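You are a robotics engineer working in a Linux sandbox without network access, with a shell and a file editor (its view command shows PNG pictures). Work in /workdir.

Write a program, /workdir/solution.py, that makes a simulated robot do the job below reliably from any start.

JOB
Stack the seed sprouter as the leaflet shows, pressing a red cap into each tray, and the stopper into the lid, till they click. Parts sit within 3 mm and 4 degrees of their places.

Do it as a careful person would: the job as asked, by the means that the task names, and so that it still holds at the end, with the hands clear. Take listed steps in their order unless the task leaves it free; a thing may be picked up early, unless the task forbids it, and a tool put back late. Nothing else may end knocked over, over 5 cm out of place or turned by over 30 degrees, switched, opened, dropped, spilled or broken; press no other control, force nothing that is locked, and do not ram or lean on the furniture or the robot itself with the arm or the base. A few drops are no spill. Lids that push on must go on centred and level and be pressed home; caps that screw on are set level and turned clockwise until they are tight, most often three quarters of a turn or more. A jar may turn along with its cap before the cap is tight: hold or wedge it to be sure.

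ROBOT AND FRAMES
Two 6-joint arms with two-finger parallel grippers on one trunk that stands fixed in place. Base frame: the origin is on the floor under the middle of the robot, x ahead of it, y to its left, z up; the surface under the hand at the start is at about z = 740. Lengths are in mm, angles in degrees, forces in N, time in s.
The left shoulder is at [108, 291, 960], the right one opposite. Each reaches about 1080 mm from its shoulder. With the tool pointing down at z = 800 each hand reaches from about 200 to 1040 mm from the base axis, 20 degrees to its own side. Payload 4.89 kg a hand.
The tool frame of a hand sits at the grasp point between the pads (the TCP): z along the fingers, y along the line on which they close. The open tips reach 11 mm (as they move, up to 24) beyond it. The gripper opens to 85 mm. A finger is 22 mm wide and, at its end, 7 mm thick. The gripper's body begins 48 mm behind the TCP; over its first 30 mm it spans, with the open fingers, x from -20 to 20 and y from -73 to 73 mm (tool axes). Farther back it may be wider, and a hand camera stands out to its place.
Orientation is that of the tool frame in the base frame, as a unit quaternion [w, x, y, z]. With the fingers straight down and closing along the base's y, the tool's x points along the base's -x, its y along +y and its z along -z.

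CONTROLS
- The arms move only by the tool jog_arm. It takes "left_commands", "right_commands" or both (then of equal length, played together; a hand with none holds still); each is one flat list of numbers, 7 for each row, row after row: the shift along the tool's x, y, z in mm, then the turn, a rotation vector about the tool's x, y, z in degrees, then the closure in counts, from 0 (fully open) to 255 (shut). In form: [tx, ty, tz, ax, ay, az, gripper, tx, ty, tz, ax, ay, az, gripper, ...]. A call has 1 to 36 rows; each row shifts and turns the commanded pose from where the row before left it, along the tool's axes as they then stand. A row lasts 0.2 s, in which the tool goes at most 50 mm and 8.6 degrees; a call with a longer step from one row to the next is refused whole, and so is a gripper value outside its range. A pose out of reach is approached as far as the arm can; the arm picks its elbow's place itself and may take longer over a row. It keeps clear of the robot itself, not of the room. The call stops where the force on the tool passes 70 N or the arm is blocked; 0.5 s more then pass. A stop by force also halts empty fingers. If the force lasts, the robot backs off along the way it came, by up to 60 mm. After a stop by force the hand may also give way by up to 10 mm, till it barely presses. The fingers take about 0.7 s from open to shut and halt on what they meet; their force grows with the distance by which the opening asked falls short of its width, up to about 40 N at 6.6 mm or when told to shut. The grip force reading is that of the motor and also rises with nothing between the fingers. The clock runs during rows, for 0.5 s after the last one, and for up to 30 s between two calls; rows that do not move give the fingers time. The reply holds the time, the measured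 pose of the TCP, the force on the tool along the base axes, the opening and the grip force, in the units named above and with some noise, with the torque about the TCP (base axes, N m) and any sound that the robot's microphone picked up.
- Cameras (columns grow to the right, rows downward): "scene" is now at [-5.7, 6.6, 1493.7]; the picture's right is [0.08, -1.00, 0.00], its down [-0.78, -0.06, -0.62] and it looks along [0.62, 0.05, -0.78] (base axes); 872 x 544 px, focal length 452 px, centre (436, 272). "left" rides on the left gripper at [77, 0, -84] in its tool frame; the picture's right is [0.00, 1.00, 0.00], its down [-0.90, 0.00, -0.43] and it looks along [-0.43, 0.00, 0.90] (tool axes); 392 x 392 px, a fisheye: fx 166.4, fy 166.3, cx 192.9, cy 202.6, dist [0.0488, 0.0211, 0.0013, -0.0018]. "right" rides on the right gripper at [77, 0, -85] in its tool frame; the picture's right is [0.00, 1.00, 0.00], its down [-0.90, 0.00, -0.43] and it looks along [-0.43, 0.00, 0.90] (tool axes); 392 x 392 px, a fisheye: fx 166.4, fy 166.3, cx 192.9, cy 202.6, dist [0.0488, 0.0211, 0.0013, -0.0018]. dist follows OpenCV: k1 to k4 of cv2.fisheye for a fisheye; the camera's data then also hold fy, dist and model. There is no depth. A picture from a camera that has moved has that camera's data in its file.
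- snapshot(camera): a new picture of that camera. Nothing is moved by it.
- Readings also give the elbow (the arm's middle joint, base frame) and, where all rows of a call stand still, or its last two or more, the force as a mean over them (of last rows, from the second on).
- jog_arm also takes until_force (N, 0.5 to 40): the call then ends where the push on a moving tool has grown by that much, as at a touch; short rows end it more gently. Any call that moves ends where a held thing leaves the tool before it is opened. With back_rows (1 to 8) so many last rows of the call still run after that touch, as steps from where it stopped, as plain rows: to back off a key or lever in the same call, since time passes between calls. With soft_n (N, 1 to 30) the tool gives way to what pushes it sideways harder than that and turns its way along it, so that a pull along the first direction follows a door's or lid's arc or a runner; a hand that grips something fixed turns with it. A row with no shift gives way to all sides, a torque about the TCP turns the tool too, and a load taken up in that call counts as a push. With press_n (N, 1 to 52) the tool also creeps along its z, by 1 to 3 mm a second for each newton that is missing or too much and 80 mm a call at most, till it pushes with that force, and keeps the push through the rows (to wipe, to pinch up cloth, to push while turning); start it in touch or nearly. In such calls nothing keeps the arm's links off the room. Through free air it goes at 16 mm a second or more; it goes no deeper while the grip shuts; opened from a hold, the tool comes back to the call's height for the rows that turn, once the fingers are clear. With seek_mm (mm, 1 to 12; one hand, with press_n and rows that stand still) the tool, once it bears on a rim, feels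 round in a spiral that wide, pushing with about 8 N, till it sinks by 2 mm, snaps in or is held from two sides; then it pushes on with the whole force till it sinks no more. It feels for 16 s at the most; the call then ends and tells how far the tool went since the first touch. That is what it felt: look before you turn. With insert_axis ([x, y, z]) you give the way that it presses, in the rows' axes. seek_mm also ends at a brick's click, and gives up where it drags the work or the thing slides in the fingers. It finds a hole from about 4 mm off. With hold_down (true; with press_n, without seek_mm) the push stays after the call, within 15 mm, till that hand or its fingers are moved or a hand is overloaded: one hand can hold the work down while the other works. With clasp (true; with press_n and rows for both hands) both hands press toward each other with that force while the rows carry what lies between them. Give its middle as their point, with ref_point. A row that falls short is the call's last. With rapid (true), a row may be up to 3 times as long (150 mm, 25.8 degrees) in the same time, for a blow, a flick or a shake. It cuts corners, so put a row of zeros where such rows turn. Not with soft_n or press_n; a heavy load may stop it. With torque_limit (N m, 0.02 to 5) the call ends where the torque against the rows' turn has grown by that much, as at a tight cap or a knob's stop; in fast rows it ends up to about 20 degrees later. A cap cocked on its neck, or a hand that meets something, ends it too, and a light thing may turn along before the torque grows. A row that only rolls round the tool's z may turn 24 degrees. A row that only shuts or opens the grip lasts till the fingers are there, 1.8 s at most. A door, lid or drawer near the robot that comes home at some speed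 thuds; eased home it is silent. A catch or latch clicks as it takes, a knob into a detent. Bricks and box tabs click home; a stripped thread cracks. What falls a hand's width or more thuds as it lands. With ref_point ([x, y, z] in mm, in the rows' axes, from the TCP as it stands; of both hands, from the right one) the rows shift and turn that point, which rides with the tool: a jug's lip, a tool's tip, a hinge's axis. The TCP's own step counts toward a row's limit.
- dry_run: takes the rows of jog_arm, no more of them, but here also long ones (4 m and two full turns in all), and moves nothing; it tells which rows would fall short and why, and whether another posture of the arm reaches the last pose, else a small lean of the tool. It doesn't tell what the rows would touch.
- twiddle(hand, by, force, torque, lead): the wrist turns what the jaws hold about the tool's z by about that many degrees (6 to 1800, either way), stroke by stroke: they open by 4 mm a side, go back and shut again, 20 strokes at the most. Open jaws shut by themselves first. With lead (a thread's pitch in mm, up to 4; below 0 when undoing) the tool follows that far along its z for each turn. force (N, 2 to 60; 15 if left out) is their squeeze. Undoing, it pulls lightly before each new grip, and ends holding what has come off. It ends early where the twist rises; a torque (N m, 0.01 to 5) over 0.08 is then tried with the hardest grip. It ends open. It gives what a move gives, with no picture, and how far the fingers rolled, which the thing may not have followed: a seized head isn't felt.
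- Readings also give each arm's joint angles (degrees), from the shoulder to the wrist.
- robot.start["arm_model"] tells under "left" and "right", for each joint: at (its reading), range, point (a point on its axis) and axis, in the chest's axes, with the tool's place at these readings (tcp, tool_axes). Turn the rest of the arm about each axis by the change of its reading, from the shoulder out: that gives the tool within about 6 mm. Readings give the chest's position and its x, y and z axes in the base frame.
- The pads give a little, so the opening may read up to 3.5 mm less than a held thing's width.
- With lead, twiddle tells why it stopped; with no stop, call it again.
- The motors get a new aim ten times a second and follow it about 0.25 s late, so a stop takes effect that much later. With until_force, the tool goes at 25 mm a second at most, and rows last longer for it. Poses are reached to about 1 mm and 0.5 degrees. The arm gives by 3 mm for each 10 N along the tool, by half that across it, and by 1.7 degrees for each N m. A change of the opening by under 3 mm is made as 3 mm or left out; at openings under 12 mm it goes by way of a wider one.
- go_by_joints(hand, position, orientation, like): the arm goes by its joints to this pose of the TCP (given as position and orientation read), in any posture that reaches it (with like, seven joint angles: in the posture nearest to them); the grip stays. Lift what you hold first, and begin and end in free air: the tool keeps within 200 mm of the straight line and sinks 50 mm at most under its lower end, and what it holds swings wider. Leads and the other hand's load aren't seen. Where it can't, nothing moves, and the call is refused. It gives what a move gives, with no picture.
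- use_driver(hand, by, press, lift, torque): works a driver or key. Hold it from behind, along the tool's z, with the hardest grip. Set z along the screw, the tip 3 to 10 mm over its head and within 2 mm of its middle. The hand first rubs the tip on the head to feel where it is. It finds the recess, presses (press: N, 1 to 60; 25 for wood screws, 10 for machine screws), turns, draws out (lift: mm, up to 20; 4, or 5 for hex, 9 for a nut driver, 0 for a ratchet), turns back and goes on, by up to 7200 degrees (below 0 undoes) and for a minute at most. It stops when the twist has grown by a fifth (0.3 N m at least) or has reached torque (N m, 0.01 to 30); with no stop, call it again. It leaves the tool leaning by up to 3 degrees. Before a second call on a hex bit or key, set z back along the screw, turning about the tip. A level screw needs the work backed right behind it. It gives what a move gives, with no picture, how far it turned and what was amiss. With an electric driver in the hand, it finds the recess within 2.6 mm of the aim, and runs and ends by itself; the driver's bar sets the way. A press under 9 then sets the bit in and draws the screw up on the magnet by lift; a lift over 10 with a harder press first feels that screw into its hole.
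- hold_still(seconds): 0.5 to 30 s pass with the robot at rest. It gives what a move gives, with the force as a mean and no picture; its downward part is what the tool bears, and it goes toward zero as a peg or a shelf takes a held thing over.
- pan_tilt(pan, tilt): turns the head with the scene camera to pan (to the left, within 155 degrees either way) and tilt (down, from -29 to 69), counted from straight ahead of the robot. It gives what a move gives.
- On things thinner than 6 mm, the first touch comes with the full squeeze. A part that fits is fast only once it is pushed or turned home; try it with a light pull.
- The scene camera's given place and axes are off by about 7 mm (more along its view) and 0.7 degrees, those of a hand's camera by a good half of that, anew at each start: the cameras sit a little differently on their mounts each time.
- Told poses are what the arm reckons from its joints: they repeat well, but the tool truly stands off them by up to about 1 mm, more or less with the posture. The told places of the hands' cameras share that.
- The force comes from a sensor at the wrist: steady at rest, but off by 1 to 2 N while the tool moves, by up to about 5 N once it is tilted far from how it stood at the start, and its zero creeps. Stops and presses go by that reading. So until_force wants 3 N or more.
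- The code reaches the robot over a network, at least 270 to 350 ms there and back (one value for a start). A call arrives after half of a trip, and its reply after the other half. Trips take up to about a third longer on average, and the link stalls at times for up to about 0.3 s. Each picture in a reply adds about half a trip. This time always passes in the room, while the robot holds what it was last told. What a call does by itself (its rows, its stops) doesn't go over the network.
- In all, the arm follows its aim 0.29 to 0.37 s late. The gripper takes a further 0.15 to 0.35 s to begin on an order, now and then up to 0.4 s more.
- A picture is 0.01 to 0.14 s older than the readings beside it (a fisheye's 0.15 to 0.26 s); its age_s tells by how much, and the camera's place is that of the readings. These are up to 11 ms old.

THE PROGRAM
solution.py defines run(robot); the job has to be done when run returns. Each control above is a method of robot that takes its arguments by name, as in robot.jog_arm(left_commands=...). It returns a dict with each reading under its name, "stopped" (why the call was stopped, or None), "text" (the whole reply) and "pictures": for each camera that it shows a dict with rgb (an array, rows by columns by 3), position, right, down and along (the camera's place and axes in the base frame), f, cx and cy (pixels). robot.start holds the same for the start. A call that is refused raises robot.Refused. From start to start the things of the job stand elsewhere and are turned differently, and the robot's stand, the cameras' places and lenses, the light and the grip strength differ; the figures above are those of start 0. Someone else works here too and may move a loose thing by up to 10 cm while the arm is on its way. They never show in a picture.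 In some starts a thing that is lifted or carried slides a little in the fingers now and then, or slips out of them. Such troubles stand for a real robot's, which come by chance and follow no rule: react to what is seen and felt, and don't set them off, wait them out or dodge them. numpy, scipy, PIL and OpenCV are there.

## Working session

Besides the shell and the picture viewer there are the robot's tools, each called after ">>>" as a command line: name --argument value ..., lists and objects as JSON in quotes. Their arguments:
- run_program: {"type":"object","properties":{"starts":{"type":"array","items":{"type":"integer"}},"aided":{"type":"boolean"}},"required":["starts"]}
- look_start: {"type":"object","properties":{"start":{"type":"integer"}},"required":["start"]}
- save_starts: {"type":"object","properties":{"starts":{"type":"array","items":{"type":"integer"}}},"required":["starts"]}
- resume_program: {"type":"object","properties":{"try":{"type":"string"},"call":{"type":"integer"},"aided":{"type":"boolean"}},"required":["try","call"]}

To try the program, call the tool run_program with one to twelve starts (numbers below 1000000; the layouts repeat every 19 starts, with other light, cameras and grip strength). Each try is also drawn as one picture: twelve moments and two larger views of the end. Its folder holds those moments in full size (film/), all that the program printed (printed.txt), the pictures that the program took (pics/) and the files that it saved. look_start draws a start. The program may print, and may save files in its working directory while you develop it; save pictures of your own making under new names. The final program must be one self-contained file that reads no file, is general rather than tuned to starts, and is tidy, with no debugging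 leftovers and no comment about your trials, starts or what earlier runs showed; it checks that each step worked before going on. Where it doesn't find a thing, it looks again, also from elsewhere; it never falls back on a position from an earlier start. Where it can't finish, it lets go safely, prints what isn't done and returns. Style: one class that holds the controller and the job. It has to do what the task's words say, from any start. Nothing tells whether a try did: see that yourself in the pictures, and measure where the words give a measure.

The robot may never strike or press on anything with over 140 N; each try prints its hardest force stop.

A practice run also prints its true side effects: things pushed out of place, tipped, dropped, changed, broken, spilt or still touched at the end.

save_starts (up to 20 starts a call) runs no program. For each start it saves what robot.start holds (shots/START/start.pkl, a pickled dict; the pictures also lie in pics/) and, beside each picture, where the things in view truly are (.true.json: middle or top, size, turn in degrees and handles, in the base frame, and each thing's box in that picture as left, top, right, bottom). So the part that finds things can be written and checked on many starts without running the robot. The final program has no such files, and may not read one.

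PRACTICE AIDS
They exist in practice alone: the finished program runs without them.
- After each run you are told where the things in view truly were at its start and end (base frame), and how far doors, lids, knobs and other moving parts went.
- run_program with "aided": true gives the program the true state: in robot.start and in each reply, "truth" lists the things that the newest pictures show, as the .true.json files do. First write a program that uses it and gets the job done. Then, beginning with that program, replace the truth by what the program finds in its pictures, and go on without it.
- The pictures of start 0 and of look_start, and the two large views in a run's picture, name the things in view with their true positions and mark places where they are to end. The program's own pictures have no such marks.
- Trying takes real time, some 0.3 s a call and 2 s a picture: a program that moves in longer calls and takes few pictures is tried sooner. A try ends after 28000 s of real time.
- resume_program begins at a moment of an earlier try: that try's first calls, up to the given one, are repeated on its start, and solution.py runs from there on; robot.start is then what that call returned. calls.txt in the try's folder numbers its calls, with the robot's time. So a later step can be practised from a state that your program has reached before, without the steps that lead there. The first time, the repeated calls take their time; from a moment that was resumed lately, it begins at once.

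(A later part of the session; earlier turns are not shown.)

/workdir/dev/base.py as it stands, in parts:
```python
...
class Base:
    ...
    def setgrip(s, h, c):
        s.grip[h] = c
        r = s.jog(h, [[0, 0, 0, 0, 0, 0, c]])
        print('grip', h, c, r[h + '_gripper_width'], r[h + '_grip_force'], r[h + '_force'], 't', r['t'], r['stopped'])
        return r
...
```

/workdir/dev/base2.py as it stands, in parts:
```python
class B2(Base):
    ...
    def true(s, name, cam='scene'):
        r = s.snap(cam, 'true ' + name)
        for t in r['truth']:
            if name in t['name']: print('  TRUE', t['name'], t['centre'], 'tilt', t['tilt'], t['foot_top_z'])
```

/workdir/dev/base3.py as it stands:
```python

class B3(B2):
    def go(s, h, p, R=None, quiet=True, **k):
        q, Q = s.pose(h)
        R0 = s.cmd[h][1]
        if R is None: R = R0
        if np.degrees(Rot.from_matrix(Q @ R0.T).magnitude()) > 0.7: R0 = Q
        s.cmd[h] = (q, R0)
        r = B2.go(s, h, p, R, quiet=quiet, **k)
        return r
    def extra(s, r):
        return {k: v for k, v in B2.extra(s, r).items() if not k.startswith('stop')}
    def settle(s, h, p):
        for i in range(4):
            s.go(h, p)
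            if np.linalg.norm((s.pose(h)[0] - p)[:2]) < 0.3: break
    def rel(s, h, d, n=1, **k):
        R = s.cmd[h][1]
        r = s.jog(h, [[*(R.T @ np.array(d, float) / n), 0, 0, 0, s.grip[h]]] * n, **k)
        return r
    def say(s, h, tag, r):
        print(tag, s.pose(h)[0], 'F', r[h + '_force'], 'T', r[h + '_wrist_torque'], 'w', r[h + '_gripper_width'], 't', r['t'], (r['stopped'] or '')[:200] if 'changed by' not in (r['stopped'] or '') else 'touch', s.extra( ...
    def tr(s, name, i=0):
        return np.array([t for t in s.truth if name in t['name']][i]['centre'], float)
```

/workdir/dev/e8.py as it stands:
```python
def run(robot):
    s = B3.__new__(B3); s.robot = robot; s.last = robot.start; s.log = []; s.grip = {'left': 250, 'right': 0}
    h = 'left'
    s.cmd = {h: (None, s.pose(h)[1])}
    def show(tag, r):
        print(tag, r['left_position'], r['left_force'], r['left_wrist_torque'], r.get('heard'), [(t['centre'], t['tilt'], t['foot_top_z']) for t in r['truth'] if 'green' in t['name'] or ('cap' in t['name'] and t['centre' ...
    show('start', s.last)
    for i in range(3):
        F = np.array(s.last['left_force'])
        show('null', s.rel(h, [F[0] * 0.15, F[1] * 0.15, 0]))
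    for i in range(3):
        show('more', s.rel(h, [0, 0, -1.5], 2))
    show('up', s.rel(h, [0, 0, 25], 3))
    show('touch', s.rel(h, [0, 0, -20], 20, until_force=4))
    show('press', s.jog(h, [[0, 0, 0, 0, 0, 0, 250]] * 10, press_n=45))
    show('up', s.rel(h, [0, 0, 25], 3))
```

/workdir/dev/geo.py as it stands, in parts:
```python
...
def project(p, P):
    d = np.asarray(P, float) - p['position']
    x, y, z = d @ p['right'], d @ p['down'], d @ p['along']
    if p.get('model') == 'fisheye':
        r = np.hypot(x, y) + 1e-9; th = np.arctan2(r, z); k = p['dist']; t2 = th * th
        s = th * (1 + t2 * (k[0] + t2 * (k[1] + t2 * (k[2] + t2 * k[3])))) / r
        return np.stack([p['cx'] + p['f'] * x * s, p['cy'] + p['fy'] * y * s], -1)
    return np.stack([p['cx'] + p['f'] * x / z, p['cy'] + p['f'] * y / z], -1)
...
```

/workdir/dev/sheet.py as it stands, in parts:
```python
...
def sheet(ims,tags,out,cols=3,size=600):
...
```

>>> resume_program --try "009_start2" --call 98 --aided true

```text
start 2: the program ran to its end; ended at 168 s after 10 calls; force stops 0; side effects: none; picture: runs/013_start2/film.png
truly, at the start (base frame, mm): green seed tray middle [515.0, 114.0, 758.0], turned -2.0 degrees; orange seed tray middle [579.0, -57.0, 758.0], turned -38.0 degrees; yellow seed tray middle [660.0, 376.0, 758.0], turned 22.0 degrees; sprouter lid middle [756.0, -281.0, 753.0], turned -120.0 degrees; siphon cap middle [714.0, -77.0, 748.0], turned 5.0 degrees; siphon cap middle [806.0, 217.0, 748.0], turned -129.0 degrees; siphon cap middle [874.0, 36.0, 748.0], turned -50.0 degrees; vent stopper middle [848.0, 245.0, 750.0], turned 0.0 degrees; sprouter bowl middle [680.0, 150.0, 761.0], turned -90.0 degrees
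truly, at the end (base frame, mm): green seed tray middle [679.0, 150.0, 793.0], turned -2.0 degrees; orange seed tray middle [579.0, -57.0, 758.0], turned -38.0 degrees; yellow seed tray middle [660.0, 376.0, 758.0], turned 22.0 degrees; sprouter lid middle [756.0, -281.0, 753.0], turned -120.0 degrees; siphon cap middle [714.0, -77.0, 748.0], turned 5.0 degrees; siphon cap middle [679.0, 149.0, 796.0], turned -130.0 degrees; siphon cap middle [874.0, 36.0, 748.0], turned -50.0 degrees; vent stopper middle [848.0, 245.0, 750.0], turned 0.0 degrees; sprouter bowl middle [680.0, 150.0, 761.0], turned -90.0 degrees; leaflet middle [1053.0, 5.0, 873.0], turned -86.0 degrees
start [679.3, 148.6, 827.6] [-10.6, 1.7, 45.7] [0.04, 0.4, -0.02] None [([680.0, 149.0, 793.0], 0, [775.0, 811.0]), ([681.0, 149.0, 796.0], 0, [787.0, 804.0])]
null [679.2, 148.6, 827.6] [-7.8, 1.5, 45.4] [0.01, 0.3, -0.02] None [([680.0, 149.0, 793.0], 0, [775.0, 811.0]), ([681.0, 149.0, 796.0], 0, [787.0, 804.0])]
null [679.0, 148.6, 827.6] [-2.0, 1.2, 44.1] [0.05, 0.21, -0.02] None [([680.0, 149.0, 793.0], 0, [775.0, 811.0]), ([681.0, 149.0, 796.0], 0, [787.0, 804.0])]
null [678.9, 148.6, 827.6] [-2.0, 1.3, 43.6] [0.04, 0.19, -0.03] None [([680.0, 149.0, 793.0], 0, [775.0, 811.0]), ([681.0, 149.0, 796.0], 0, [787.0, 804.0])]
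more [678.9, 148.6, 827.6] [-2.2, 1.6, 45.7] [0.03, 0.22, -0.02] None [([680.0, 149.0, 793.0], 0, [775.0, 811.0]), ([681.0, 149.0, 796.0], 0, [787.0, 804.0])]
more [678.9, 148.6, 827.6] [-3.4, 1.9, 49.8] [0.05, 0.24, -0.02] None [([680.0, 149.0, 793.0], 0, [775.0, 811.0]), ([681.0, 149.0, 796.0], 0, [787.0, 804.0])]
more [679.0, 148.6, 827.6] [-3.9, 2.1, 52.1] [0.05, 0.26, -0.02] None [([681.0, 149.0, 793.0], 0, [775.0, 811.0]), ([681.0, 149.0, 796.0], 0, [787.0, 804.0])]
up [676.3, 149.5, 828.3] [0.7, -0.4, 2.8] [0.05, 0.1, 0.0] None [([679.0, 150.0, 793.0], 0, [775.0, 811.0]), ([679.0, 149.0, 796.0], 0, [787.0, 804.0])]
touch [676.2, 149.5, 828.3] [0.8, -0.4, 1.4] [0.05, 0.12, 0.0] None [([679.0, 150.0, 793.0], 0, [775.0, 811.0]), ([679.0, 149.0, 796.0], 0, [787.0, 804.0])]
press [676.5, 149.6, 827.5] [-8.0, 3.3, 44.5] [0.17, 0.31, 0.01] None [([679.0, 150.0, 793.0], 0, [775.0, 811.0]), ([679.0, 149.0, 796.0], 0, [787.0, 804.0])]
up [676.1, 149.7, 831.4] [0.6, 0.3, -0.1] [-0.03, 0.09, -0.01] None [([679.0, 150.0, 793.0], 0, [775.0, 811.0]), ([679.0, 149.0, 796.0], 0, [787.0, 804.0])]
```

```bash
cd /workdir; python3 - <<'EOF'
t=open('dev/e8.py').read()
t=t[:t.index("    for i in range(3):\n        F")]+"""    s.rel(h, [0, 0, 45], 3); s.setgrip(h, 150)
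    s.settle(h, [680, 149, 830]); s.go(h, [680, 149, 818], step=5); show('shut', s.setgrip(h, 255))
    for i in range(4): show('pull', s.rel(h, [0, 0, 1.5], 2))
    show('up', s.rel(h, [0, 0, 10], 2))
    for k in range(2):
        show('touch', s.rel(h, [0, 0, -20], 20, until_force=4))
        for i in range(5):
            r = s.rel(h, [0, 0, -2.5], 2); show('push', r)
            if 'heard' in r: return
        show('up', s.rel(h, [0, 0, 25], 3))
"""
open('dev/e8.py','w').write(t)
EOF
cat dev/base.py dev/base2.py dev/base3.py dev/e8.py > solution.py
```

```text
(no output)
```

>>> resume_program --try "009_start2" --call 98 --aided true

```text
start 2: the program ran to its end; ended at 191 s after 24 calls; force stops 0; side effects: sp cap1 is still touched; picture: runs/014_start2/film.png
truly, at the start (base frame, mm): green seed tray middle [515.0, 114.0, 758.0], turned -2.0 degrees; orange seed tray middle [579.0, -57.0, 758.0], turned -38.0 degrees; yellow seed tray middle [660.0, 376.0, 758.0], turned 22.0 degrees; sprouter lid middle [756.0, -281.0, 753.0], turned -120.0 degrees; siphon cap middle [714.0, -77.0, 748.0], turned 5.0 degrees; siphon cap middle [806.0, 217.0, 748.0], turned -129.0 degrees; siphon cap middle [874.0, 36.0, 748.0], turned -50.0 degrees; vent stopper middle [848.0, 245.0, 750.0], turned 0.0 degrees; sprouter bowl middle [680.0, 150.0, 761.0], turned -90.0 degrees
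truly, at the end (base frame, mm): green seed tray middle [680.0, 150.0, 807.0], turned -2.0 degrees; orange seed tray middle [579.0, -57.0, 758.0], turned -38.0 degrees; yellow seed tray middle [660.0, 376.0, 758.0], turned 22.0 degrees; sprouter lid middle [756.0, -281.0, 753.0], turned -120.0 degrees; siphon cap middle [714.0, -77.0, 748.0], turned 5.0 degrees; siphon cap middle [680.0, 150.0, 810.0], turned -133.0 degrees; siphon cap middle [874.0, 36.0, 748.0], turned -50.0 degrees; vent stopper middle [848.0, 245.0, 750.0], turned 0.0 degrees; sprouter bowl middle [680.0, 150.0, 761.0], turned -90.0 degrees; leaflet middle [1053.0, 5.0, 873.0], turned -86.0 degrees
4, 148.9, 822.9] [1.0, 0.3, -1.2] [-0.04, 0.12, -0.01] None [([680.0, 150.0, 798.0], 0, [780.0, 816.0]), ([680.0, 149.0, 801.0], 0, [792.0, 809.0])]
up [679.2, 149.1, 833.3] [0.6, -0.1, -1.5] [0.02, 0.08, 0.0] None [([680.0, 150.0, 809.0], 0, [790.0, 827.0]), ([680.0, 149.0, 811.0], 0, [803.0, 820.0])]
touch [679.1, 149.1, 818.0] [0.9, 0.0, 0.7] [0.01, 0.1, 0.0] None [([680.0, 150.0, 793.0], 0, [775.0, 811.0]), ([680.0, 149.0, 796.0], 0, [787.0, 804.0])]
push [679.1, 149.1, 818.0] [-0.4, 0.3, 4.6] [0.03, 0.09, 0.01] None [([680.0, 150.0, 793.0], 0, [775.0, 811.0]), ([680.0, 149.0, 796.0], 0, [787.0, 804.0])]
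push [679.1, 149.1, 818.0] [-1.5, 0.7, 9.0] [0.03, 0.15, 0.01] None [([680.0, 150.0, 793.0], 0, [775.0, 811.0]), ([680.0, 149.0, 796.0], 0, [787.0, 804.0])]
push [679.1, 149.1, 817.9] [-3.3, 1.4, 15.5] [0.04, 0.19, 0.01] None [([680.0, 150.0, 793.0], 0, [775.0, 811.0]), ([680.0, 149.0, 796.0], 0, [787.0, 804.0])]
push [679.1, 149.0, 817.9] [-4.2, 1.6, 20.0] [0.07, 0.23, 0.02] None [([680.0, 150.0, 793.0], 0, [775.0, 811.0]), ([680.0, 149.0, 796.0], 0, [787.0, 804.0])]
push [679.5, 149.1, 817.5] [-5.4, 2.0, 24.9] [0.1, 0.2, 0.02] None [([680.0, 150.0, 793.0], 0, [775.0, 811.0]), ([681.0, 149.0, 796.0], 0, [787.0, 804.0])]
up [679.4, 149.2, 830.8] [0.8, -0.6, -1.1] [0.09, 0.1, 0.0] None [([680.0, 150.0, 806.0], 1, [788.0, 825.0]), ([680.0, 150.0, 809.0], 1, [801.0, 818.0])]
touch [679.5, 149.0, 817.3] [0.8, -0.1, 0.4] [-0.01, 0.07, 0.01] None [([680.0, 150.0, 793.0], 0, [775.0, 811.0]), ([680.0, 150.0, 796.0], 0, [787.0, 804.0])]
push [679.5, 149.0, 817.2] [-0.2, 0.0, 4.4] [0.05, 0.1, 0.02] None [([680.0, 150.0, 793.0], 0, [775.0, 811.0]), ([680.0, 150.0, 796.0], 0, [787.0, 804.0])]
push [679.5, 149.0, 817.2] [-1.2, 0.5, 8.8] [0.04, 0.16, 0.02] None [([680.0, 150.0, 793.0], 0, [775.0, 811.0]), ([680.0, 150.0, 796.0], 0, [787.0, 804.0])]
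push [679.5, 149.0, 817.2] [-3.0, 1.1, 15.2] [0.07, 0.24, 0.02] None [([680.0, 150.0, 793.0], 0, [775.0, 811.0]), ([680.0, 150.0, 796.0], 0, [787.0, 804.0])]
push [679.5, 149.0, 817.2] [-4.3, 1.5, 19.5] [0.07, 0.24, 0.02] None [([680.0, 150.0, 793.0], 0, [775.0, 811.0]), ([680.0, 150.0, 796.0], 0, [787.0, 804.0])]
push [679.5, 149.0, 816.9] [-5.5, 2.0, 24.8] [0.09, 0.27, 0.04] None [([680.0, 150.0, 793.0], 0, [775.0, 811.0]), ([680.0, 150.0, 796.0], 0, [787.0, 804.0])]
up [679.6, 149.2, 830.5] [0.4, -0.1, -1.2] [0.01, 0.02, 0.0] None [([680.0, 150.0, 807.0], 1, [788.0, 825.0]), ([680.0, 150.0, 810.0], 1, [801.0, 818.0])]
```

```bash
cd /workdir; cat > dev/data.py <<'EOF'
import pickle,glob,numpy as np
RUNS=sorted(glob.glob('/workdir/runs/007_start3')+glob.glob('/workdir/runs/009*')+glob.glob('/workdir/runs/010*'))
def load(d): return pickle.load(open(d+'/log.pkl','rb'))
EOF
python3 - <<'EOF'
import sys; sys.path.insert(0,'dev')
from data import *; from sheet import sheet
ims=[];tags=[]
for d in RUNS[:10]:
    L=load(d)
    for tag,box in (('hover cap',(130,190,260,320)),('top lid',(70,40,320,290)),('top stopper',(70,40,320,290))):
        l=[x for x in L if x['tag']==tag][0]
        ims.append(l['pic']['rgb'][box[1]:box[3],box[0]:box[2]]); tags.append(d[-7:])
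o=[i*3+k for k in range(3) for i in range(10)]
sheet([ims[i] for i in o],[tags[i] for i in o],'/tmp/s.png',10,190)
EOF
```

```text
(no output)
```

View /tmp/s.png

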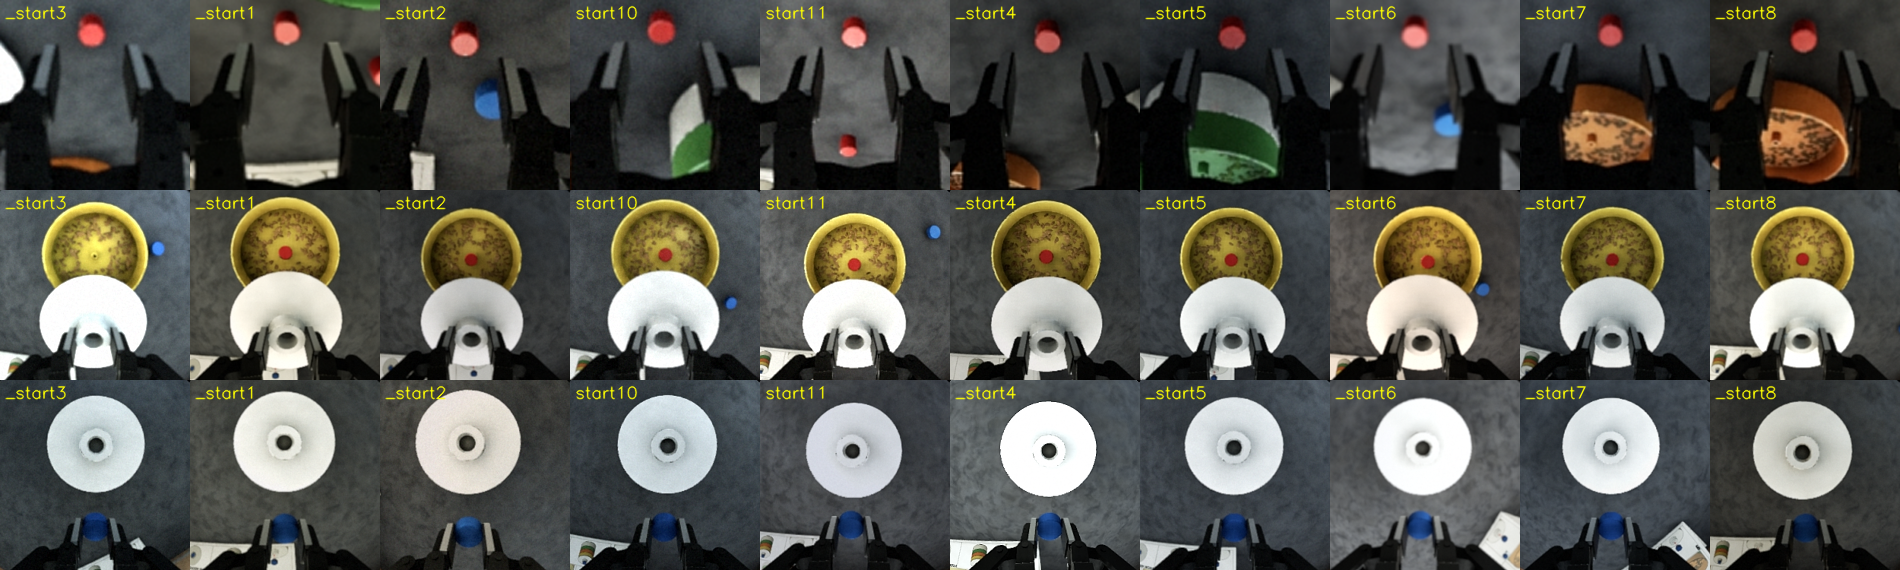

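```bash
cd /workdir; python3 - <<'EOF'
import sys; sys.path.insert(0,'dev')
from data import *; from geo import *
import json, collections
S=collections.defaultdict(list)
def add(p,truth,cam):
    rgb=p['rgb'].astype(np.float32)
    X,Y=np.meshgrid(np.arange(400,900,12),np.arange(-300,450,12))
    uv=project(p,np.stack([X,Y,X*0+740],-1).reshape(-1,3)).round().astype(int)
    ok=(uv[:,0]>=0)&(uv[:,1]>=0)&(uv[:,0]<rgb.shape[1])&(uv[:,1]<(rgb.shape[0] if cam=='scene' else 250))
    t=np.median(rgb[uv[ok,1],uv[ok,0]],0)
    S[cam[0]=='s','table'].append([*(t/t.mean()*100),t.mean()])
    for th in truth:
        n=[k for k in('green','orange','yellow','lid','bowl','cap','stopper') if k in th['name']]
        if not n or th['centre'][2]>765: continue
        n=n[0]; c=np.array(th['centre'],float)
        if n in('cap','stopper'): P=c[None]+[[0,0,6],[0,0,0]]
        else:
            a=np.linspace(0,6.28,24); r=45 if n=='lid' else 55
            P=c+np.stack([r*np.cos(a),r*np.sin(a),a*0+(-3 if n=='lid' else 12)],-1)
        uv=project(p,P).round().astype(int)
        if uv.min()<0 or uv[:,0].max()>=rgb.shape[1] or uv[:,1].max()>=(rgb.shape[0] if cam=='scene' else 250): continue
        if n in('cap','stopper'):
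            u,v=uv[0]; w=rgb[max(v-5,0):v+6,max(u-5,0):u+6].reshape(-1,3); sc=w[:,0]-w[:,1:].max(1) if n=='cap' else w[:,2]-w[:,:2].max(1); col=w[np.argsort(-sc)[:6]].mean(0)
        else: col=np.median(rgb[uv[:,1],uv[:,0]],0)
        h=cv2.cvtColor(col.astype(np.float32)[None,None]/255,cv2.COLOR_RGB2HSV)[0,0]
        S[cam[0]=='s',n].append([(h[0]+60)%360-60,h[1]*100,h[2]*255,h[2]*255/t.mean()*100])
for s in range(19):
    d=pickle.load(open(f'shots/{s}/start.pkl','rb'))
    for c,p in d['pictures'].items(): add(p,json.load(open(f'shots/{s}/pics/000_{c}.true.json'))['things'],c)
for d in RUNS:
    for l in load(d):
        if l['tag'].startswith(('survey','high')): add(l['pic'],l['truth'],l['cam'])
for k in sorted(S):
    a=np.array(S[k]); print(k,len(a),*[np.percentile(a[:,i],[1,5,50,95,99]).round().astype(int) for i in range(4)])
EOF
```

```text
(False, 'bowl') 106 [ 26  36  72 177 188] [ 0  2 37 63 73] [ 40  62 171 252 255] [ 78 105 238 340 359]
(False, 'cap') 267 [-9 -2  2  6 28] [28 35 57 74 85] [  1 108 197 253 254] [  2 118 289 368 391]
(False, 'green') 70 [102 104 115 126 133] [30 33 49 61 65] [ 62  69 103 156 230] [ 85  95 150 196 240]
(False, 'lid') 93 [-60   0  54 222 256] [ 0  0  1  7 45] [  3 214 251 255 255] [  5 211 353 424 445]
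(False, 'orange') 58 [21 22 25 31 33] [45 54 70 82 85] [103 117 152 218 247] [146 164 227 279 291]
(False, 'stopper') 123 [ 50 210 215 217 225] [19 61 69 77 81] [ 18 135 183 238 249] [ 25 158 275 347 358]
(False, 'table') 151 [ 87  89  95 104 105] [100 100 102 105 106] [ 91  93 102 110 111] [ 48  53  67 108 121]
(False, 'yellow') 63 [45 45 49 55 60] [38 45 56 67 69] [127 130 163 228 254] [170 191 250 314 333]
(True, 'bowl') 21 [ 36  42  56 167 173] [ 2  3  9 14 21] [138 142 184 229 246] [222 224 287 375 384]
(True, 'cap') 90 [-3 -2  3  7  8] [37 38 53 75 82] [ 66 114 221 248 253] [126 154 343 406 421]
(True, 'green') 30 [ 99 106 111 123 125] [34 40 56 63 65] [ 50  51  84 120 127] [ 82  84 128 174 189]
(True, 'lid') 30 [  0   0  43 180 194] [ 0  0  2  8 13] [229 234 254 255 255] [298 301 406 456 503]
(True, 'orange') 30 [14 15 23 30 35] [50 56 79 84 84] [100 103 145 180 190] [153 161 220 255 270]
(True, 'stopper') 30 [211 211 215 217 218] [66 68 72 74 74] [154 157 182 233 240] [241 247 281 342 350]
(True, 'table') 30 [ 88  89  99 104 110] [ 99  99 102 105 106] [ 90  93 100 109 111] [46 52 62 84 86]
(True, 'yellow') 30 [40 41 49 54 55] [52 53 65 74 75] [121 127 164 202 218] [179 192 252 311 318]
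```

```bash
cd /workdir; ls; ls dev runs; cat dev/base.py; echo ------; cat dev/base2.py; echo ------; cat dev/base3.py
```

```text
dev
pics
runs
shots
solution.py
start0
dev:
base.py
base2.py
base3.py
data.py
e1.py
e2.py
e3.py
e4.py
e5.py
e6.py
e7.py
e8.py
geo.py
sheet.py
sum6.sh

runs:
002_start0
003_start0
004_start0
005_start0
006_start0
007_start1
007_start2
007_start3
008_start1
008_start2
008_start4
008_start5
008_start6
008_start7
009_start1
009_start2
010_start10
010_start11
010_start4
010_start5
010_start6
010_start7
010_start8
010_start9
011_start11
012_start11
013_start2
014_start2
import pickle, time
import numpy as np, cv2
from scipy.spatial.transform import Rotation as Rot

def down(yaw=0.0):
    return Rot.from_euler('z', yaw, degrees=True).as_matrix() @ np.diag([-1.0, 1.0, -1.0])

class Base:
    def __init__(s, robot):
        s.robot = robot; s.last = robot.start; s.grip = {'left': 0, 'right': 0}; s.log = []
        s.truth = robot.start.get('truth')
    def note(s, r):
        s.last = {**s.last, **r}
        if r.get('truth'): s.truth = r['truth']
        return r
    def pose(s, h):
        w, x, y, z = s.last[h + '_orientation']
        return np.array(s.last[h + '_position'], float), Rot.from_quat([x, y, z, w]).as_matrix()
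    def rows(s, h, p1, R1=None, step=45, turn=8, grip=None):
        p0, R0 = s.pose(h)
        if R1 is None: R1 = R0
        rv = Rot.from_matrix(R0.T @ R1).as_rotvec()
        n = max(1, int(np.ceil(max(np.linalg.norm(p1 - p0) / step, np.degrees(np.linalg.norm(rv)) / turn))))
        out = []
        for i in range(n):
            Ri = R0 @ Rot.from_rotvec(rv * i / n).as_matrix()
            out.append([*(Ri.T @ (p1 - p0) / n), *np.degrees(rv / n), s.grip[h] if grip is None else grip])
        return out
    def jog(s, h, rows, **k):
        for i in range(0, len(rows), 36):
            r = s.note(s.robot.jog_arm(**{h + '_commands': [float(v) for row in rows[i:i+36] for v in row]}, **k))
        return r
    def move(s, h, p, R=None, step=45, turn=8, **k):
        p = np.array(p, float)
        r = s.jog(h, s.rows(h, p, R, step, turn), **k)
        q, Q = s.pose(h)
        print('move', h, p.round(1), 'err', (q - p).round(1), 'rot', None if R is None else np.degrees(Rot.from_matrix(Q @ R.T).as_rotvec()).round(2), 'F', r[h + '_force'], 'w', r[h+'_gripper_width'], 't', r['t'], r['stopped'], list(r.get('pictures', {})))
        return r
    def setgrip(s, h, c):
        s.grip[h] = c
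        r = s.jog(h, [[0, 0, 0, 0, 0, 0, c]])
        print('grip', h, c, r[h + '_gripper_width'], r[h + '_grip_force'], r[h + '_force'], 't', r['t'], r['stopped'])
        return r
    def snap(s, cam, tag=''):
        r = s.note(s.robot.snapshot(camera=cam))
        s.log.append(dict(tag=tag, cam=cam, pic=r['pictures'][cam], truth=r.get('truth'), **{k: s.last[k] for k in s.last if k.startswith(('left_', 'right_'))}))
        return r
    def thing(s, name, i=0):
        T = s.robot.start['truth']
        if isinstance(T, dict): T = T.get('things', T)
        return np.array([t for t in T if name in t['name']][i]['centre'], float)
    def save(s):
        pickle.dump(s.log, open('log.pkl', 'wb'))
------

class B2(Base):
    def __init__(s, robot):
        super().__init__(robot)
        s.cmd = {h: s.pose(h) for h in ('left', 'right')}
    def go(s, h, p, R=None, step=45, turn=8, quiet=False, **k):
        p = np.array(p, float)
        p0, R0 = s.cmd[h]
        if R is None: R = R0
        rv = Rot.from_matrix(R0.T @ R).as_rotvec()
        n = max(1, int(np.ceil(max(np.linalg.norm(p - p0) / step, np.degrees(np.linalg.norm(rv)) / turn))))
        rows = []
        for i in range(n):
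            Ri = R0 @ Rot.from_rotvec(rv * i / n).as_matrix()
            rows.append([*(Ri.T @ (p - p0) / n), *np.degrees(rv / n), s.grip[h]])
        r = s.jog(h, rows, **k)
        q, Q = s.pose(h)
        s.cmd[h] = (q, R) if r['stopped'] else (p, R)
        if not quiet or r['stopped']:
            print('go', h[0], p.round(1), 'err', (q - p).round(1), 'rot', np.degrees(Rot.from_matrix(Q @ R.T).as_rotvec()).round(1), 'F', r[h + '_force'], 'w', r[h+'_gripper_width'], 't', r['t'], (r['stopped'] or '')[:30], s.extra(r))
        return r
    def extra(s, r):
        return {k: v for k, v in r.items() if not k.startswith(('left', 'right', 'chest', 'head')) and k not in ('t', 'text', 'stopped', 'truth', 'pictures')}
    def press(s, h, n, rows=5, **k):
        r = s.jog(h, [[0, 0, 0, 0, 0, 0, s.grip[h]]] * rows, press_n=n, **k)
        q, Q = s.pose(h)
        print('PRESS', n, k, q, 'F', r[h + '_force'], 'T', r[h + '_wrist_torque'], 'w', r[h+'_gripper_width'], 't', r['t'], r['stopped'], s.extra(r))
        s.cmd[h] = (q, s.cmd[h][1])
        return r
    def true(s, name, cam='scene'):
        r = s.snap(cam, 'true ' + name)
        for t in r['truth']:
            if name in t['name']: print('  TRUE', t['name'], t['centre'], 'tilt', t['tilt'], t['foot_top_z'])
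------

class B3(B2):
    def go(s, h, p, R=None, quiet=True, **k):
        q, Q = s.pose(h)
        R0 = s.cmd[h][1]
        if R is None: R = R0
        if np.degrees(Rot.from_matrix(Q @ R0.T).magnitude()) > 0.7: R0 = Q
        s.cmd[h] = (q, R0)
        r = B2.go(s, h, p, R, quiet=quiet, **k)
        return r
    def extra(s, r):
        return {k: v for k, v in B2.extra(s, r).items() if not k.startswith('stop')}
    def settle(s, h, p):
        for i in range(4):
            s.go(h, p)
            if np.linalg.norm((s.pose(h)[0] - p)[:2]) < 0.3: break
    def rel(s, h, d, n=1, **k):
        R = s.cmd[h][1]
        r = s.jog(h, [[*(R.T @ np.array(d, float) / n), 0, 0, 0, s.grip[h]]] * n, **k)
        return r
    def say(s, h, tag, r):
        print(tag, s.pose(h)[0], 'F', r[h + '_force'], 'T', r[h + '_wrist_torque'], 'w', r[h + '_gripper_width'], 't', r['t'], (r['stopped'] or '')[:200] if 'changed by' not in (r['stopped'] or '') else 'touch', s.extra(r))
    def tr(s, name, i=0):
        return np.array([t for t in s.truth if name in t['name']][i]['centre'], float)
```

```bash
cd /workdir; cat dev/e6.py; echo ------; cat dev/geo.py; echo -----; cat dev/sheet.py; echo ----; cat dev/data.py
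```

```text
def hand_points(w):
    P = []
    for sy in (-1, 1):
        for x in (-11, 0, 11):
            P += [(x, sy * w / 2, 24), (x, sy * (w / 2 + 7), 24), (x, sy * (w / 2 + 14), 18)]
        for x in (-16, 0, 16):
            P += [(x, sy * (w / 2 + 27), -24), (x, sy * min(w / 2 + 48, 70), -50), (x, sy * 73, -63)]
        P += [(62, sy * 22, -80), (98, sy * 22, -80), (-54, sy * 20, -79)]
    P += [(-54, 0, -79), (98, 0, -80)]
    return np.array(P, float)
SZ = {'tray': (61, 776), 'bowl': (61, 782), 'lid': (60, 767), 'cap': (8, 757), 'stopper': (14, 761)}
def run(robot):
    s = B3(robot)
    home = {'left': [560, 380, 1120], 'right': [560, -280, 1120]}
    BASE = {'left': np.array([60, 420]), 'right': np.array([60, -420])}
    for h in home: s.go(h, home[h], down())
    known = {n: [t for t in s.truth if t['name'] == n] for n in set(t['name'] for t in s.truth)}
    BOWLS = {(657.0, 482.0): [580.0, 100.0, 761.0], (519.0, 199.0): [630.0, 0.0, 761.0], (515.0, 114.0): [680.0, 150.0, 761.0], (388.0, 138.0): [580.0, 150.0, 761.0], (397.0, 83.0): [580.0, 0.0, 761.0], (505.0, 320.0): [680.0, 150.0, 761.0], (585.0, 302.0): [730.0, 100.0, 761.0], (643.0, 438.0): [680.0, 50.0, 761.0], (550.0, 356.0): [580.0, 100.0, 761.0], (447.0, 279.0): [580.0, 100.0, 761.0], (556.0, 240.0): [580.0, 100.0, 761.0], (397.0, 106.0): [580.0, -50.0, 761.0], (498.0, 449.0): [580.0, 150.0, 761.0], (531.0, 274.0): [630.0, 100.0, 761.0], (556.0, 306.0): [580.0, 100.0, 761.0], (596.0, 245.0): [630.0, 50.0, 761.0], (667.0, 247.0): [680.0, 50.0, 761.0], (451.0, 226.0): [630.0, 50.0, 761.0], (682.0, 446.0): [680.0, 150.0, 761.0]}
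    known['sprouter bowl'] = [dict(name='sprouter bowl', centre=BOWLS[tuple(known['green seed tray'][0]['centre'][:2])], tilt=0, foot_top_z=[740, 782])]
    import sys; sys.stdout = open('log.txt', 'w', buffering=1)
    def look(cam, tag):
        s.snap(cam, tag); s.save()
        for n in set(t['name'] for t in s.truth):
            known[n] = [t for t in s.truth if t['name'] == n]
    for c in ('left', 'right', 'scene'): look(c, 'survey')
    def pos(name, near=None):
        T = [t for n in known if name in n for t in known[n] if name != 'cap' or (t['centre'][2] < 765 and t['tilt'] < 10)]
        if not T: return None
        if near is not None: T.sort(key=lambda t: np.linalg.norm(np.array(t['centre'][:2]) - near[:2]))
        return np.array(T[0]['centre'], float)
    def inhand(h, name, tag):
        look(h, tag); p, R = s.pose(h)
        t = min([t for t in s.truth if name in t['name']] or [dict(centre=[0, 0, 0], tilt=-1)], key=lambda t: np.linalg.norm(np.array(t['centre']) - p))
        d = R.T @ (np.array(t['centre']) - p)
        print('INHAND', tag, d.round(1), 'tilt', t['tilt'], 'w', s.last[h + '_gripper_width'], 't', s.last['t'])
        return d
    def over(h, xy, z, yaw): s.go(h, np.array([xy[0], xy[1], z]) - down(yaw) @ [77, 0, 0], down(yaw))
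    for h in home:
        b = pos('bowl')
        for yaw, z in ((0, 930), (-90, 830), (0, 830), (90, 830)):
            over(h, b, z, yaw); look(h, 'cal')
        s.go(h, [b[0], b[1] + 50, 830], down()); look(h, 'cal')
        s.go(h, [b[0], b[1] - 50, 880], down()); look(h, 'cal')
        s.go(h, home[h], down())
    top = 782
    def plan(name, p, z, w, off):
        best = None
        obs = [(np.array(t['centre'][:2]), *[v for k, v in SZ.items() if k in n][0], t['foot_top_z'][1]) for n in known for t in known[n] if any(k in n for k in SZ) and np.linalg.norm(np.array(t['centre'][:2]) - p[:2]) > 3]
        for yaw in range(-90, 91, 10):
            for o in {off, -off}:
                R = down(yaw); tcp = np.array([p[0], p[1], z]) - R @ [0, o, 0]
                Q = tcp + hand_points(w) @ R.T
                c = min(np.maximum(np.linalg.norm(Q[:, :2] - xy, axis=1) - r, Q[:, 2] - tz).min() for xy, r, _, tz in obs)
                sc = min(c, 20) - abs(yaw) * 0.02 - (tcp[0] - p[0]) * 0.02
                if best is None or sc > best[0]: best = (sc, yaw, o, c)
        return best[1:]
    steps = [('green', 780, 170, 59.5), ('cap', 770, 150, 0), ('orange', 780, 170, 59.5), ('cap', 770, 150, 0), ('yellow', 780, 170, 59.5), ('cap', 770, 150, 0), ('lid', 778, 80, 0), ('stopper', 775, 110, 0)]
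    for name, gz, op, off in steps:
        for att in range(3):
            if att: look('scene', 'find')
            b = pos('bowl'); g = pos(name, b)
            if g is None: break
            h = min(BASE, key=lambda h: np.linalg.norm(BASE[h] - g[:2]))
            s.grip[h] = op
            s.go(h, [g[0], g[1], max(top + 80, 900)], down()); look(h, 'high ' + name)
            g2 = pos(name, g)
            if np.linalg.norm(g2 - g) > 3: print('MOVED', name, g, g2, s.last['t']); g = g2
            yaw, o, c = plan(name, g, gz, 85 - op / 3, off); R = down(yaw)
            print('plan', name, h, g, yaw, o, round(c, 1))
            tcp = np.array([g[0], g[1], gz]) - R @ [0, o, 0]
            s.go(h, [tcp[0], tcp[1], max(top + 80, 900)], R)
            s.go(h, tcp + [0, 0, 35], R); look(h, 'hover ' + name)
            g2 = pos(name, g)
            if np.linalg.norm(g2 - g) > 3:
                print('MOVED late', name, g, g2, s.last['t']); s.go(h, [tcp[0], tcp[1], 980]); s.go(h, home[h], down()); continue
            s.go(h, tcp, step=20)
            s.setgrip(h, 255)
            inhand(h, name, 'grasped ' + name)
            z = top + (gz - 740) + 20
            r = s.go(h, [tcp[0], tcp[1], z], step=25)
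            if r['stopped'] or s.extra(r): s.say(h, 'LIFT', r); print(r['stopped'])
            inhand(h, name, 'lifted ' + name)
            r = s.go(h, np.array([b[0], b[1], z]) - R @ [77, 0, 0], step=25)
            if r['stopped'] or s.extra(r): s.say(h, 'CARRY', r); print(r['stopped'])
            d = inhand(h, name, 'top ' + name)
            if s.last[h + '_gripper_width'] < 2 or np.linalg.norm(d) > 100:
                print('LOST', s.pose(h)[0], [(t['centre'], t['tilt']) for t in s.truth if name in t['name']])
                s.go(h, s.pose(h)[0] + [0, 0, 80]); s.go(h, home[h], down()); continue
            b2 = pos('bowl')
            if np.linalg.norm(b2 - b) > 4: print('MOVED stack', b, b2)
            T = [t for t in s.truth + known['sprouter bowl'] if np.linalg.norm(np.array(t['centre'][:2]) - b2[:2]) < 8 and any(k in t['name'] for k in ('tray', 'bowl', 'lid'))]
            b = np.array(max(T, key=lambda t: t['centre'][2])['centre'], float)
            zz = z - 14 if name != 'cap' else top - 14 + 30 + 6
            s.settle(h, np.array([b[0], b[1], z]) - R @ [d[0], d[1], 0])
            s.settle(h, np.array([b[0], b[1], zz]) - R @ [d[0], d[1], 0])
            inhand(h, name, 'aimed ' + name)
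            s.say(h, f'touch top {top}', s.rel(h, [0, 0, -25], 25, until_force=4))
            if name in ('cap', 'stopper'):
                for i in range(8):
                    r = s.rel(h, [0, 0, -2.5], 2); s.say(h, '   push', r)
                    if 'heard' in r or r[h + '_force'][2] > 19: break
                s.rel(h, [0, 0, r[h + '_force'][2] * 0.3], 2)
                s.setgrip(h, op)
                s.rel(h, [0, 0, 22], 2)
                if 'heard' not in r:
                    s.setgrip(h, 250)
                    s.say(h, 'tiptouch', s.rel(h, [0, 0, -25], 25, until_force=4))
                    for i in range(12):
                        r = s.rel(h, [0, 0, -2.5], 2); s.say(h, '   push', r)
                        if 'heard' in r or r[h + '_force'][2] > 45: break
                    s.rel(h, [0, 0, 30], 3)
            else:
                s.setgrip(h, op); top += 29 if name != 'lid' else 20
            s.go(h, [*s.pose(h)[0][:2], top + 50]); s.grip[h] = 0
            over(h, b, top + 50, yaw); look(h, 'done ' + name)
            print('DONE', name, [(t['centre'], t['tilt'], t['foot_top_z']) for t in s.truth if name in t['name'] and t['centre'][2] > 770][-1:])
            s.go(h, home[h], down())
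            break
    s.save()
------
import numpy as np, cv2, pickle
def project(p, P):
    d = np.asarray(P, float) - p['position']
    x, y, z = d @ p['right'], d @ p['down'], d @ p['along']
    if p.get('model') == 'fisheye':
        r = np.hypot(x, y) + 1e-9; th = np.arctan2(r, z); k = p['dist']; t2 = th * th
        s = th * (1 + t2 * (k[0] + t2 * (k[1] + t2 * (k[2] + t2 * k[3])))) / r
        return np.stack([p['cx'] + p['f'] * x * s, p['cy'] + p['fy'] * y * s], -1)
    return np.stack([p['cx'] + p['f'] * x / z, p['cy'] + p['f'] * y / z], -1)
def rect(p, o, a, b, ra, rb, k=4, grid=10):
    A, B = np.meshgrid(np.arange(ra[0], ra[1], 1 / k), np.arange(rb[0], rb[1], 1 / k))
    uv = project(p, np.array(o, float) + A[..., None] * np.array(a, float) + B[..., None] * np.array(b, float)).astype(np.float32)
    im = cv2.remap(p['rgb'], uv[..., 0], uv[..., 1], cv2.INTER_CUBIC)
    if grid:
        g = im.copy()
        for v in range(int(np.ceil(ra[0] / grid)) * grid, ra[1], grid):
            cv2.line(g, (int((v - ra[0]) * k), 0), (int((v - ra[0]) * k), 9999), (255, 255, 0), 1)
            if v % (2 * grid) == 0: cv2.putText(im, str(v), (int((v - ra[0]) * k), 12), 0, 0.4, (255, 0, 255))
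        for v in range(int(np.ceil(rb[0] / grid)) * grid, rb[1], grid):
            cv2.line(g, (0, int((v - rb[0]) * k)), (9999, int((v - rb[0]) * k)), (255, 255, 0), 1)
            if v % (2 * grid) == 0: cv2.putText(im, str(v), (0, int((v - rb[0]) * k)), 0, 0.4, (255, 0, 255))
        im = cv2.addWeighted(im, 0.8, g, 0.2, 0)
    return im
-----
import sys,pickle,numpy as np,cv2
def sheet(ims,tags,out,cols=3,size=600):
    rows=(len(ims)+cols-1)//cols
    M=np.zeros((rows*size,cols*size,3),np.uint8)
    for i,(im,t) in enumerate(zip(ims,tags)):
        k=size/max(im.shape[:2])
        im=cv2.resize(im,None,fx=k,fy=k,interpolation=cv2.INTER_CUBIC)[:size,:size].copy()
        cv2.putText(im,str(t),(5,18),0,0.55,(255,255,0),1,cv2.LINE_AA)
        M[(i//cols)*size:(i//cols)*size+im.shape[0],(i%cols)*size:(i%cols)*size+im.shape[1]]=im
    cv2.imwrite(out,M[...,::-1])
if __name__=='__main__':
    L=pickle.load(open(sys.argv[1]+'/log.pkl','rb'))
    idx=eval(sys.argv[2]) if len(sys.argv)>2 else range(len(L))
    box=eval(sys.argv[3]) if len(sys.argv)>3 else None
    cols=int(sys.argv[4]) if len(sys.argv)>4 else 3
    size=int(sys.argv[5]) if len(sys.argv)>5 else 600
    ims=[L[i]['pic']['rgb'] if box is None or L[i]['cam']=='scene' else L[i]['pic']['rgb'][box[1]:box[3],box[0]:box[2]] for i in idx]
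    sheet(ims,[f"{i} {L[i]['tag']}" for i in idx],'/tmp/s.png',cols,size)
----
import pickle,glob,numpy as np
RUNS=sorted(glob.glob('/workdir/runs/007_start3')+glob.glob('/workdir/runs/009*')+glob.glob('/workdir/runs/010*'))
def load(d): return pickle.load(open(d+'/log.pkl','rb'))
```

```bash
cd /workdir; python3 - <<'E'
import sys; sys.path.insert(0,'dev')
from data import *
L=load(RUNS[3]); print(RUNS[3])
for i,e in enumerate(L): print(i,e['tag'],e['cam'],end=' | ')
e=L[5]; print(); print({k:(v if k!='rgb' else v.shape) for k,v in e['pic'].items()}); print(e['truth'][:3]); print([k for k in e])
E
python3 dev/sheet.py runs/010_start4 "[0,1,2,3,4,5,6,7,8,15,16,17]" None 4 450
```

```text
/workdir/runs/010_start10
0 survey left | 1 survey right | 2 survey scene | 3 cal left | 4 cal left | 5 cal left | 6 cal left | 7 cal left | 8 cal left | 9 cal right | 10 cal right | 11 cal right | 12 cal right | 13 cal right | 14 cal right | 15 high green left | 16 hover green left | 17 grasped green left | 18 lifted green left | 19 top green left | 20 aimed green left | 21 done green left | 22 high cap right | 23 hover cap right | 24 grasped cap right | 25 lifted cap right | 26 top cap right | 27 aimed cap right | 28 done cap right | 29 high orange left | 30 hover orange left | 31 grasped orange left | 32 lifted orange left | 33 top orange left | 34 aimed orange left | 35 done orange left | 36 high cap left | 37 hover cap left | 38 grasped cap left | 39 lifted cap left | 40 top cap left | 41 aimed cap left | 42 done cap left | 43 high yellow left | 44 hover yellow left | 45 grasped yellow left | 46 lifted yellow left | 47 top yellow left | 48 aimed yellow left | 49 done yellow left | 50 high cap right | 51 hover cap right | 52 grasped cap right | 53 lifted cap right | 54 top cap right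 | 55 aimed cap right | 56 done cap right | 57 high lid right | 58 hover lid right | 59 grasped lid right | 60 lifted lid right | 61 top lid right | 62 aimed lid right | 63 done lid right | 64 high stopper left | 65 hover stopper left | 66 grasped stopper left | 67 lifted stopper left | 68 top stopper left | 69 aimed stopper left | 70 done stopper left | 
{'position': array([580.5,  99.5, 914.2]), 'right': array([-0.0012,  1.    ,  0.0024]), 'down': array([9.038e-01, 1.000e-04, 4.279e-01]), 'along': array([ 0.4279,  0.0027, -0.9038]), 'f': 166.4, 'cx': 192.9, 'cy': 202.6, 'fy': 166.3, 'dist': array([ 0.0488,  0.0211,  0.0013, -0.0018]), 'model': 'fisheye', 'age_s': 0.225, 'rgb': (392, 392, 3)}
[{'name': 'green seed tray', 'centre': [556.0, 240.0, 758.0], 'size': [122.0, 122.0, 36.0], 'yaw': -88.0, 'tilt': 0, 'foot_top_z': [740.0, 776.0]}, {'name': 'orange seed tray', 'centre': [736.0, 11.0, 758.0], 'size': [122.0, 122.0, 36.0], 'yaw': -89.0, 'tilt': 0, 'foot_top_z': [740.0, 776.0]}, {'name': 'yellow seed tray', 'centre': [808.0, 253.0, 758.0], 'size': [122.0, 122.0, 36.0], 'yaw': 2.0, 'tilt': 0, 'foot_top_z': [740.0, 776.0]}]
['tag', 'cam', 'pic', 'truth', 'left_position', 'left_orientation', 'left_force', 'left_wrist_torque', 'left_gripper_width', 'left_grip_force', 'left_joint angles', 'left_elbow', 'right_position', 'right_orientation', 'right_force', 'right_wrist_torque', 'right_gripper_width', 'right_grip_force', 'right_joint angles', 'right_elbow']
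```

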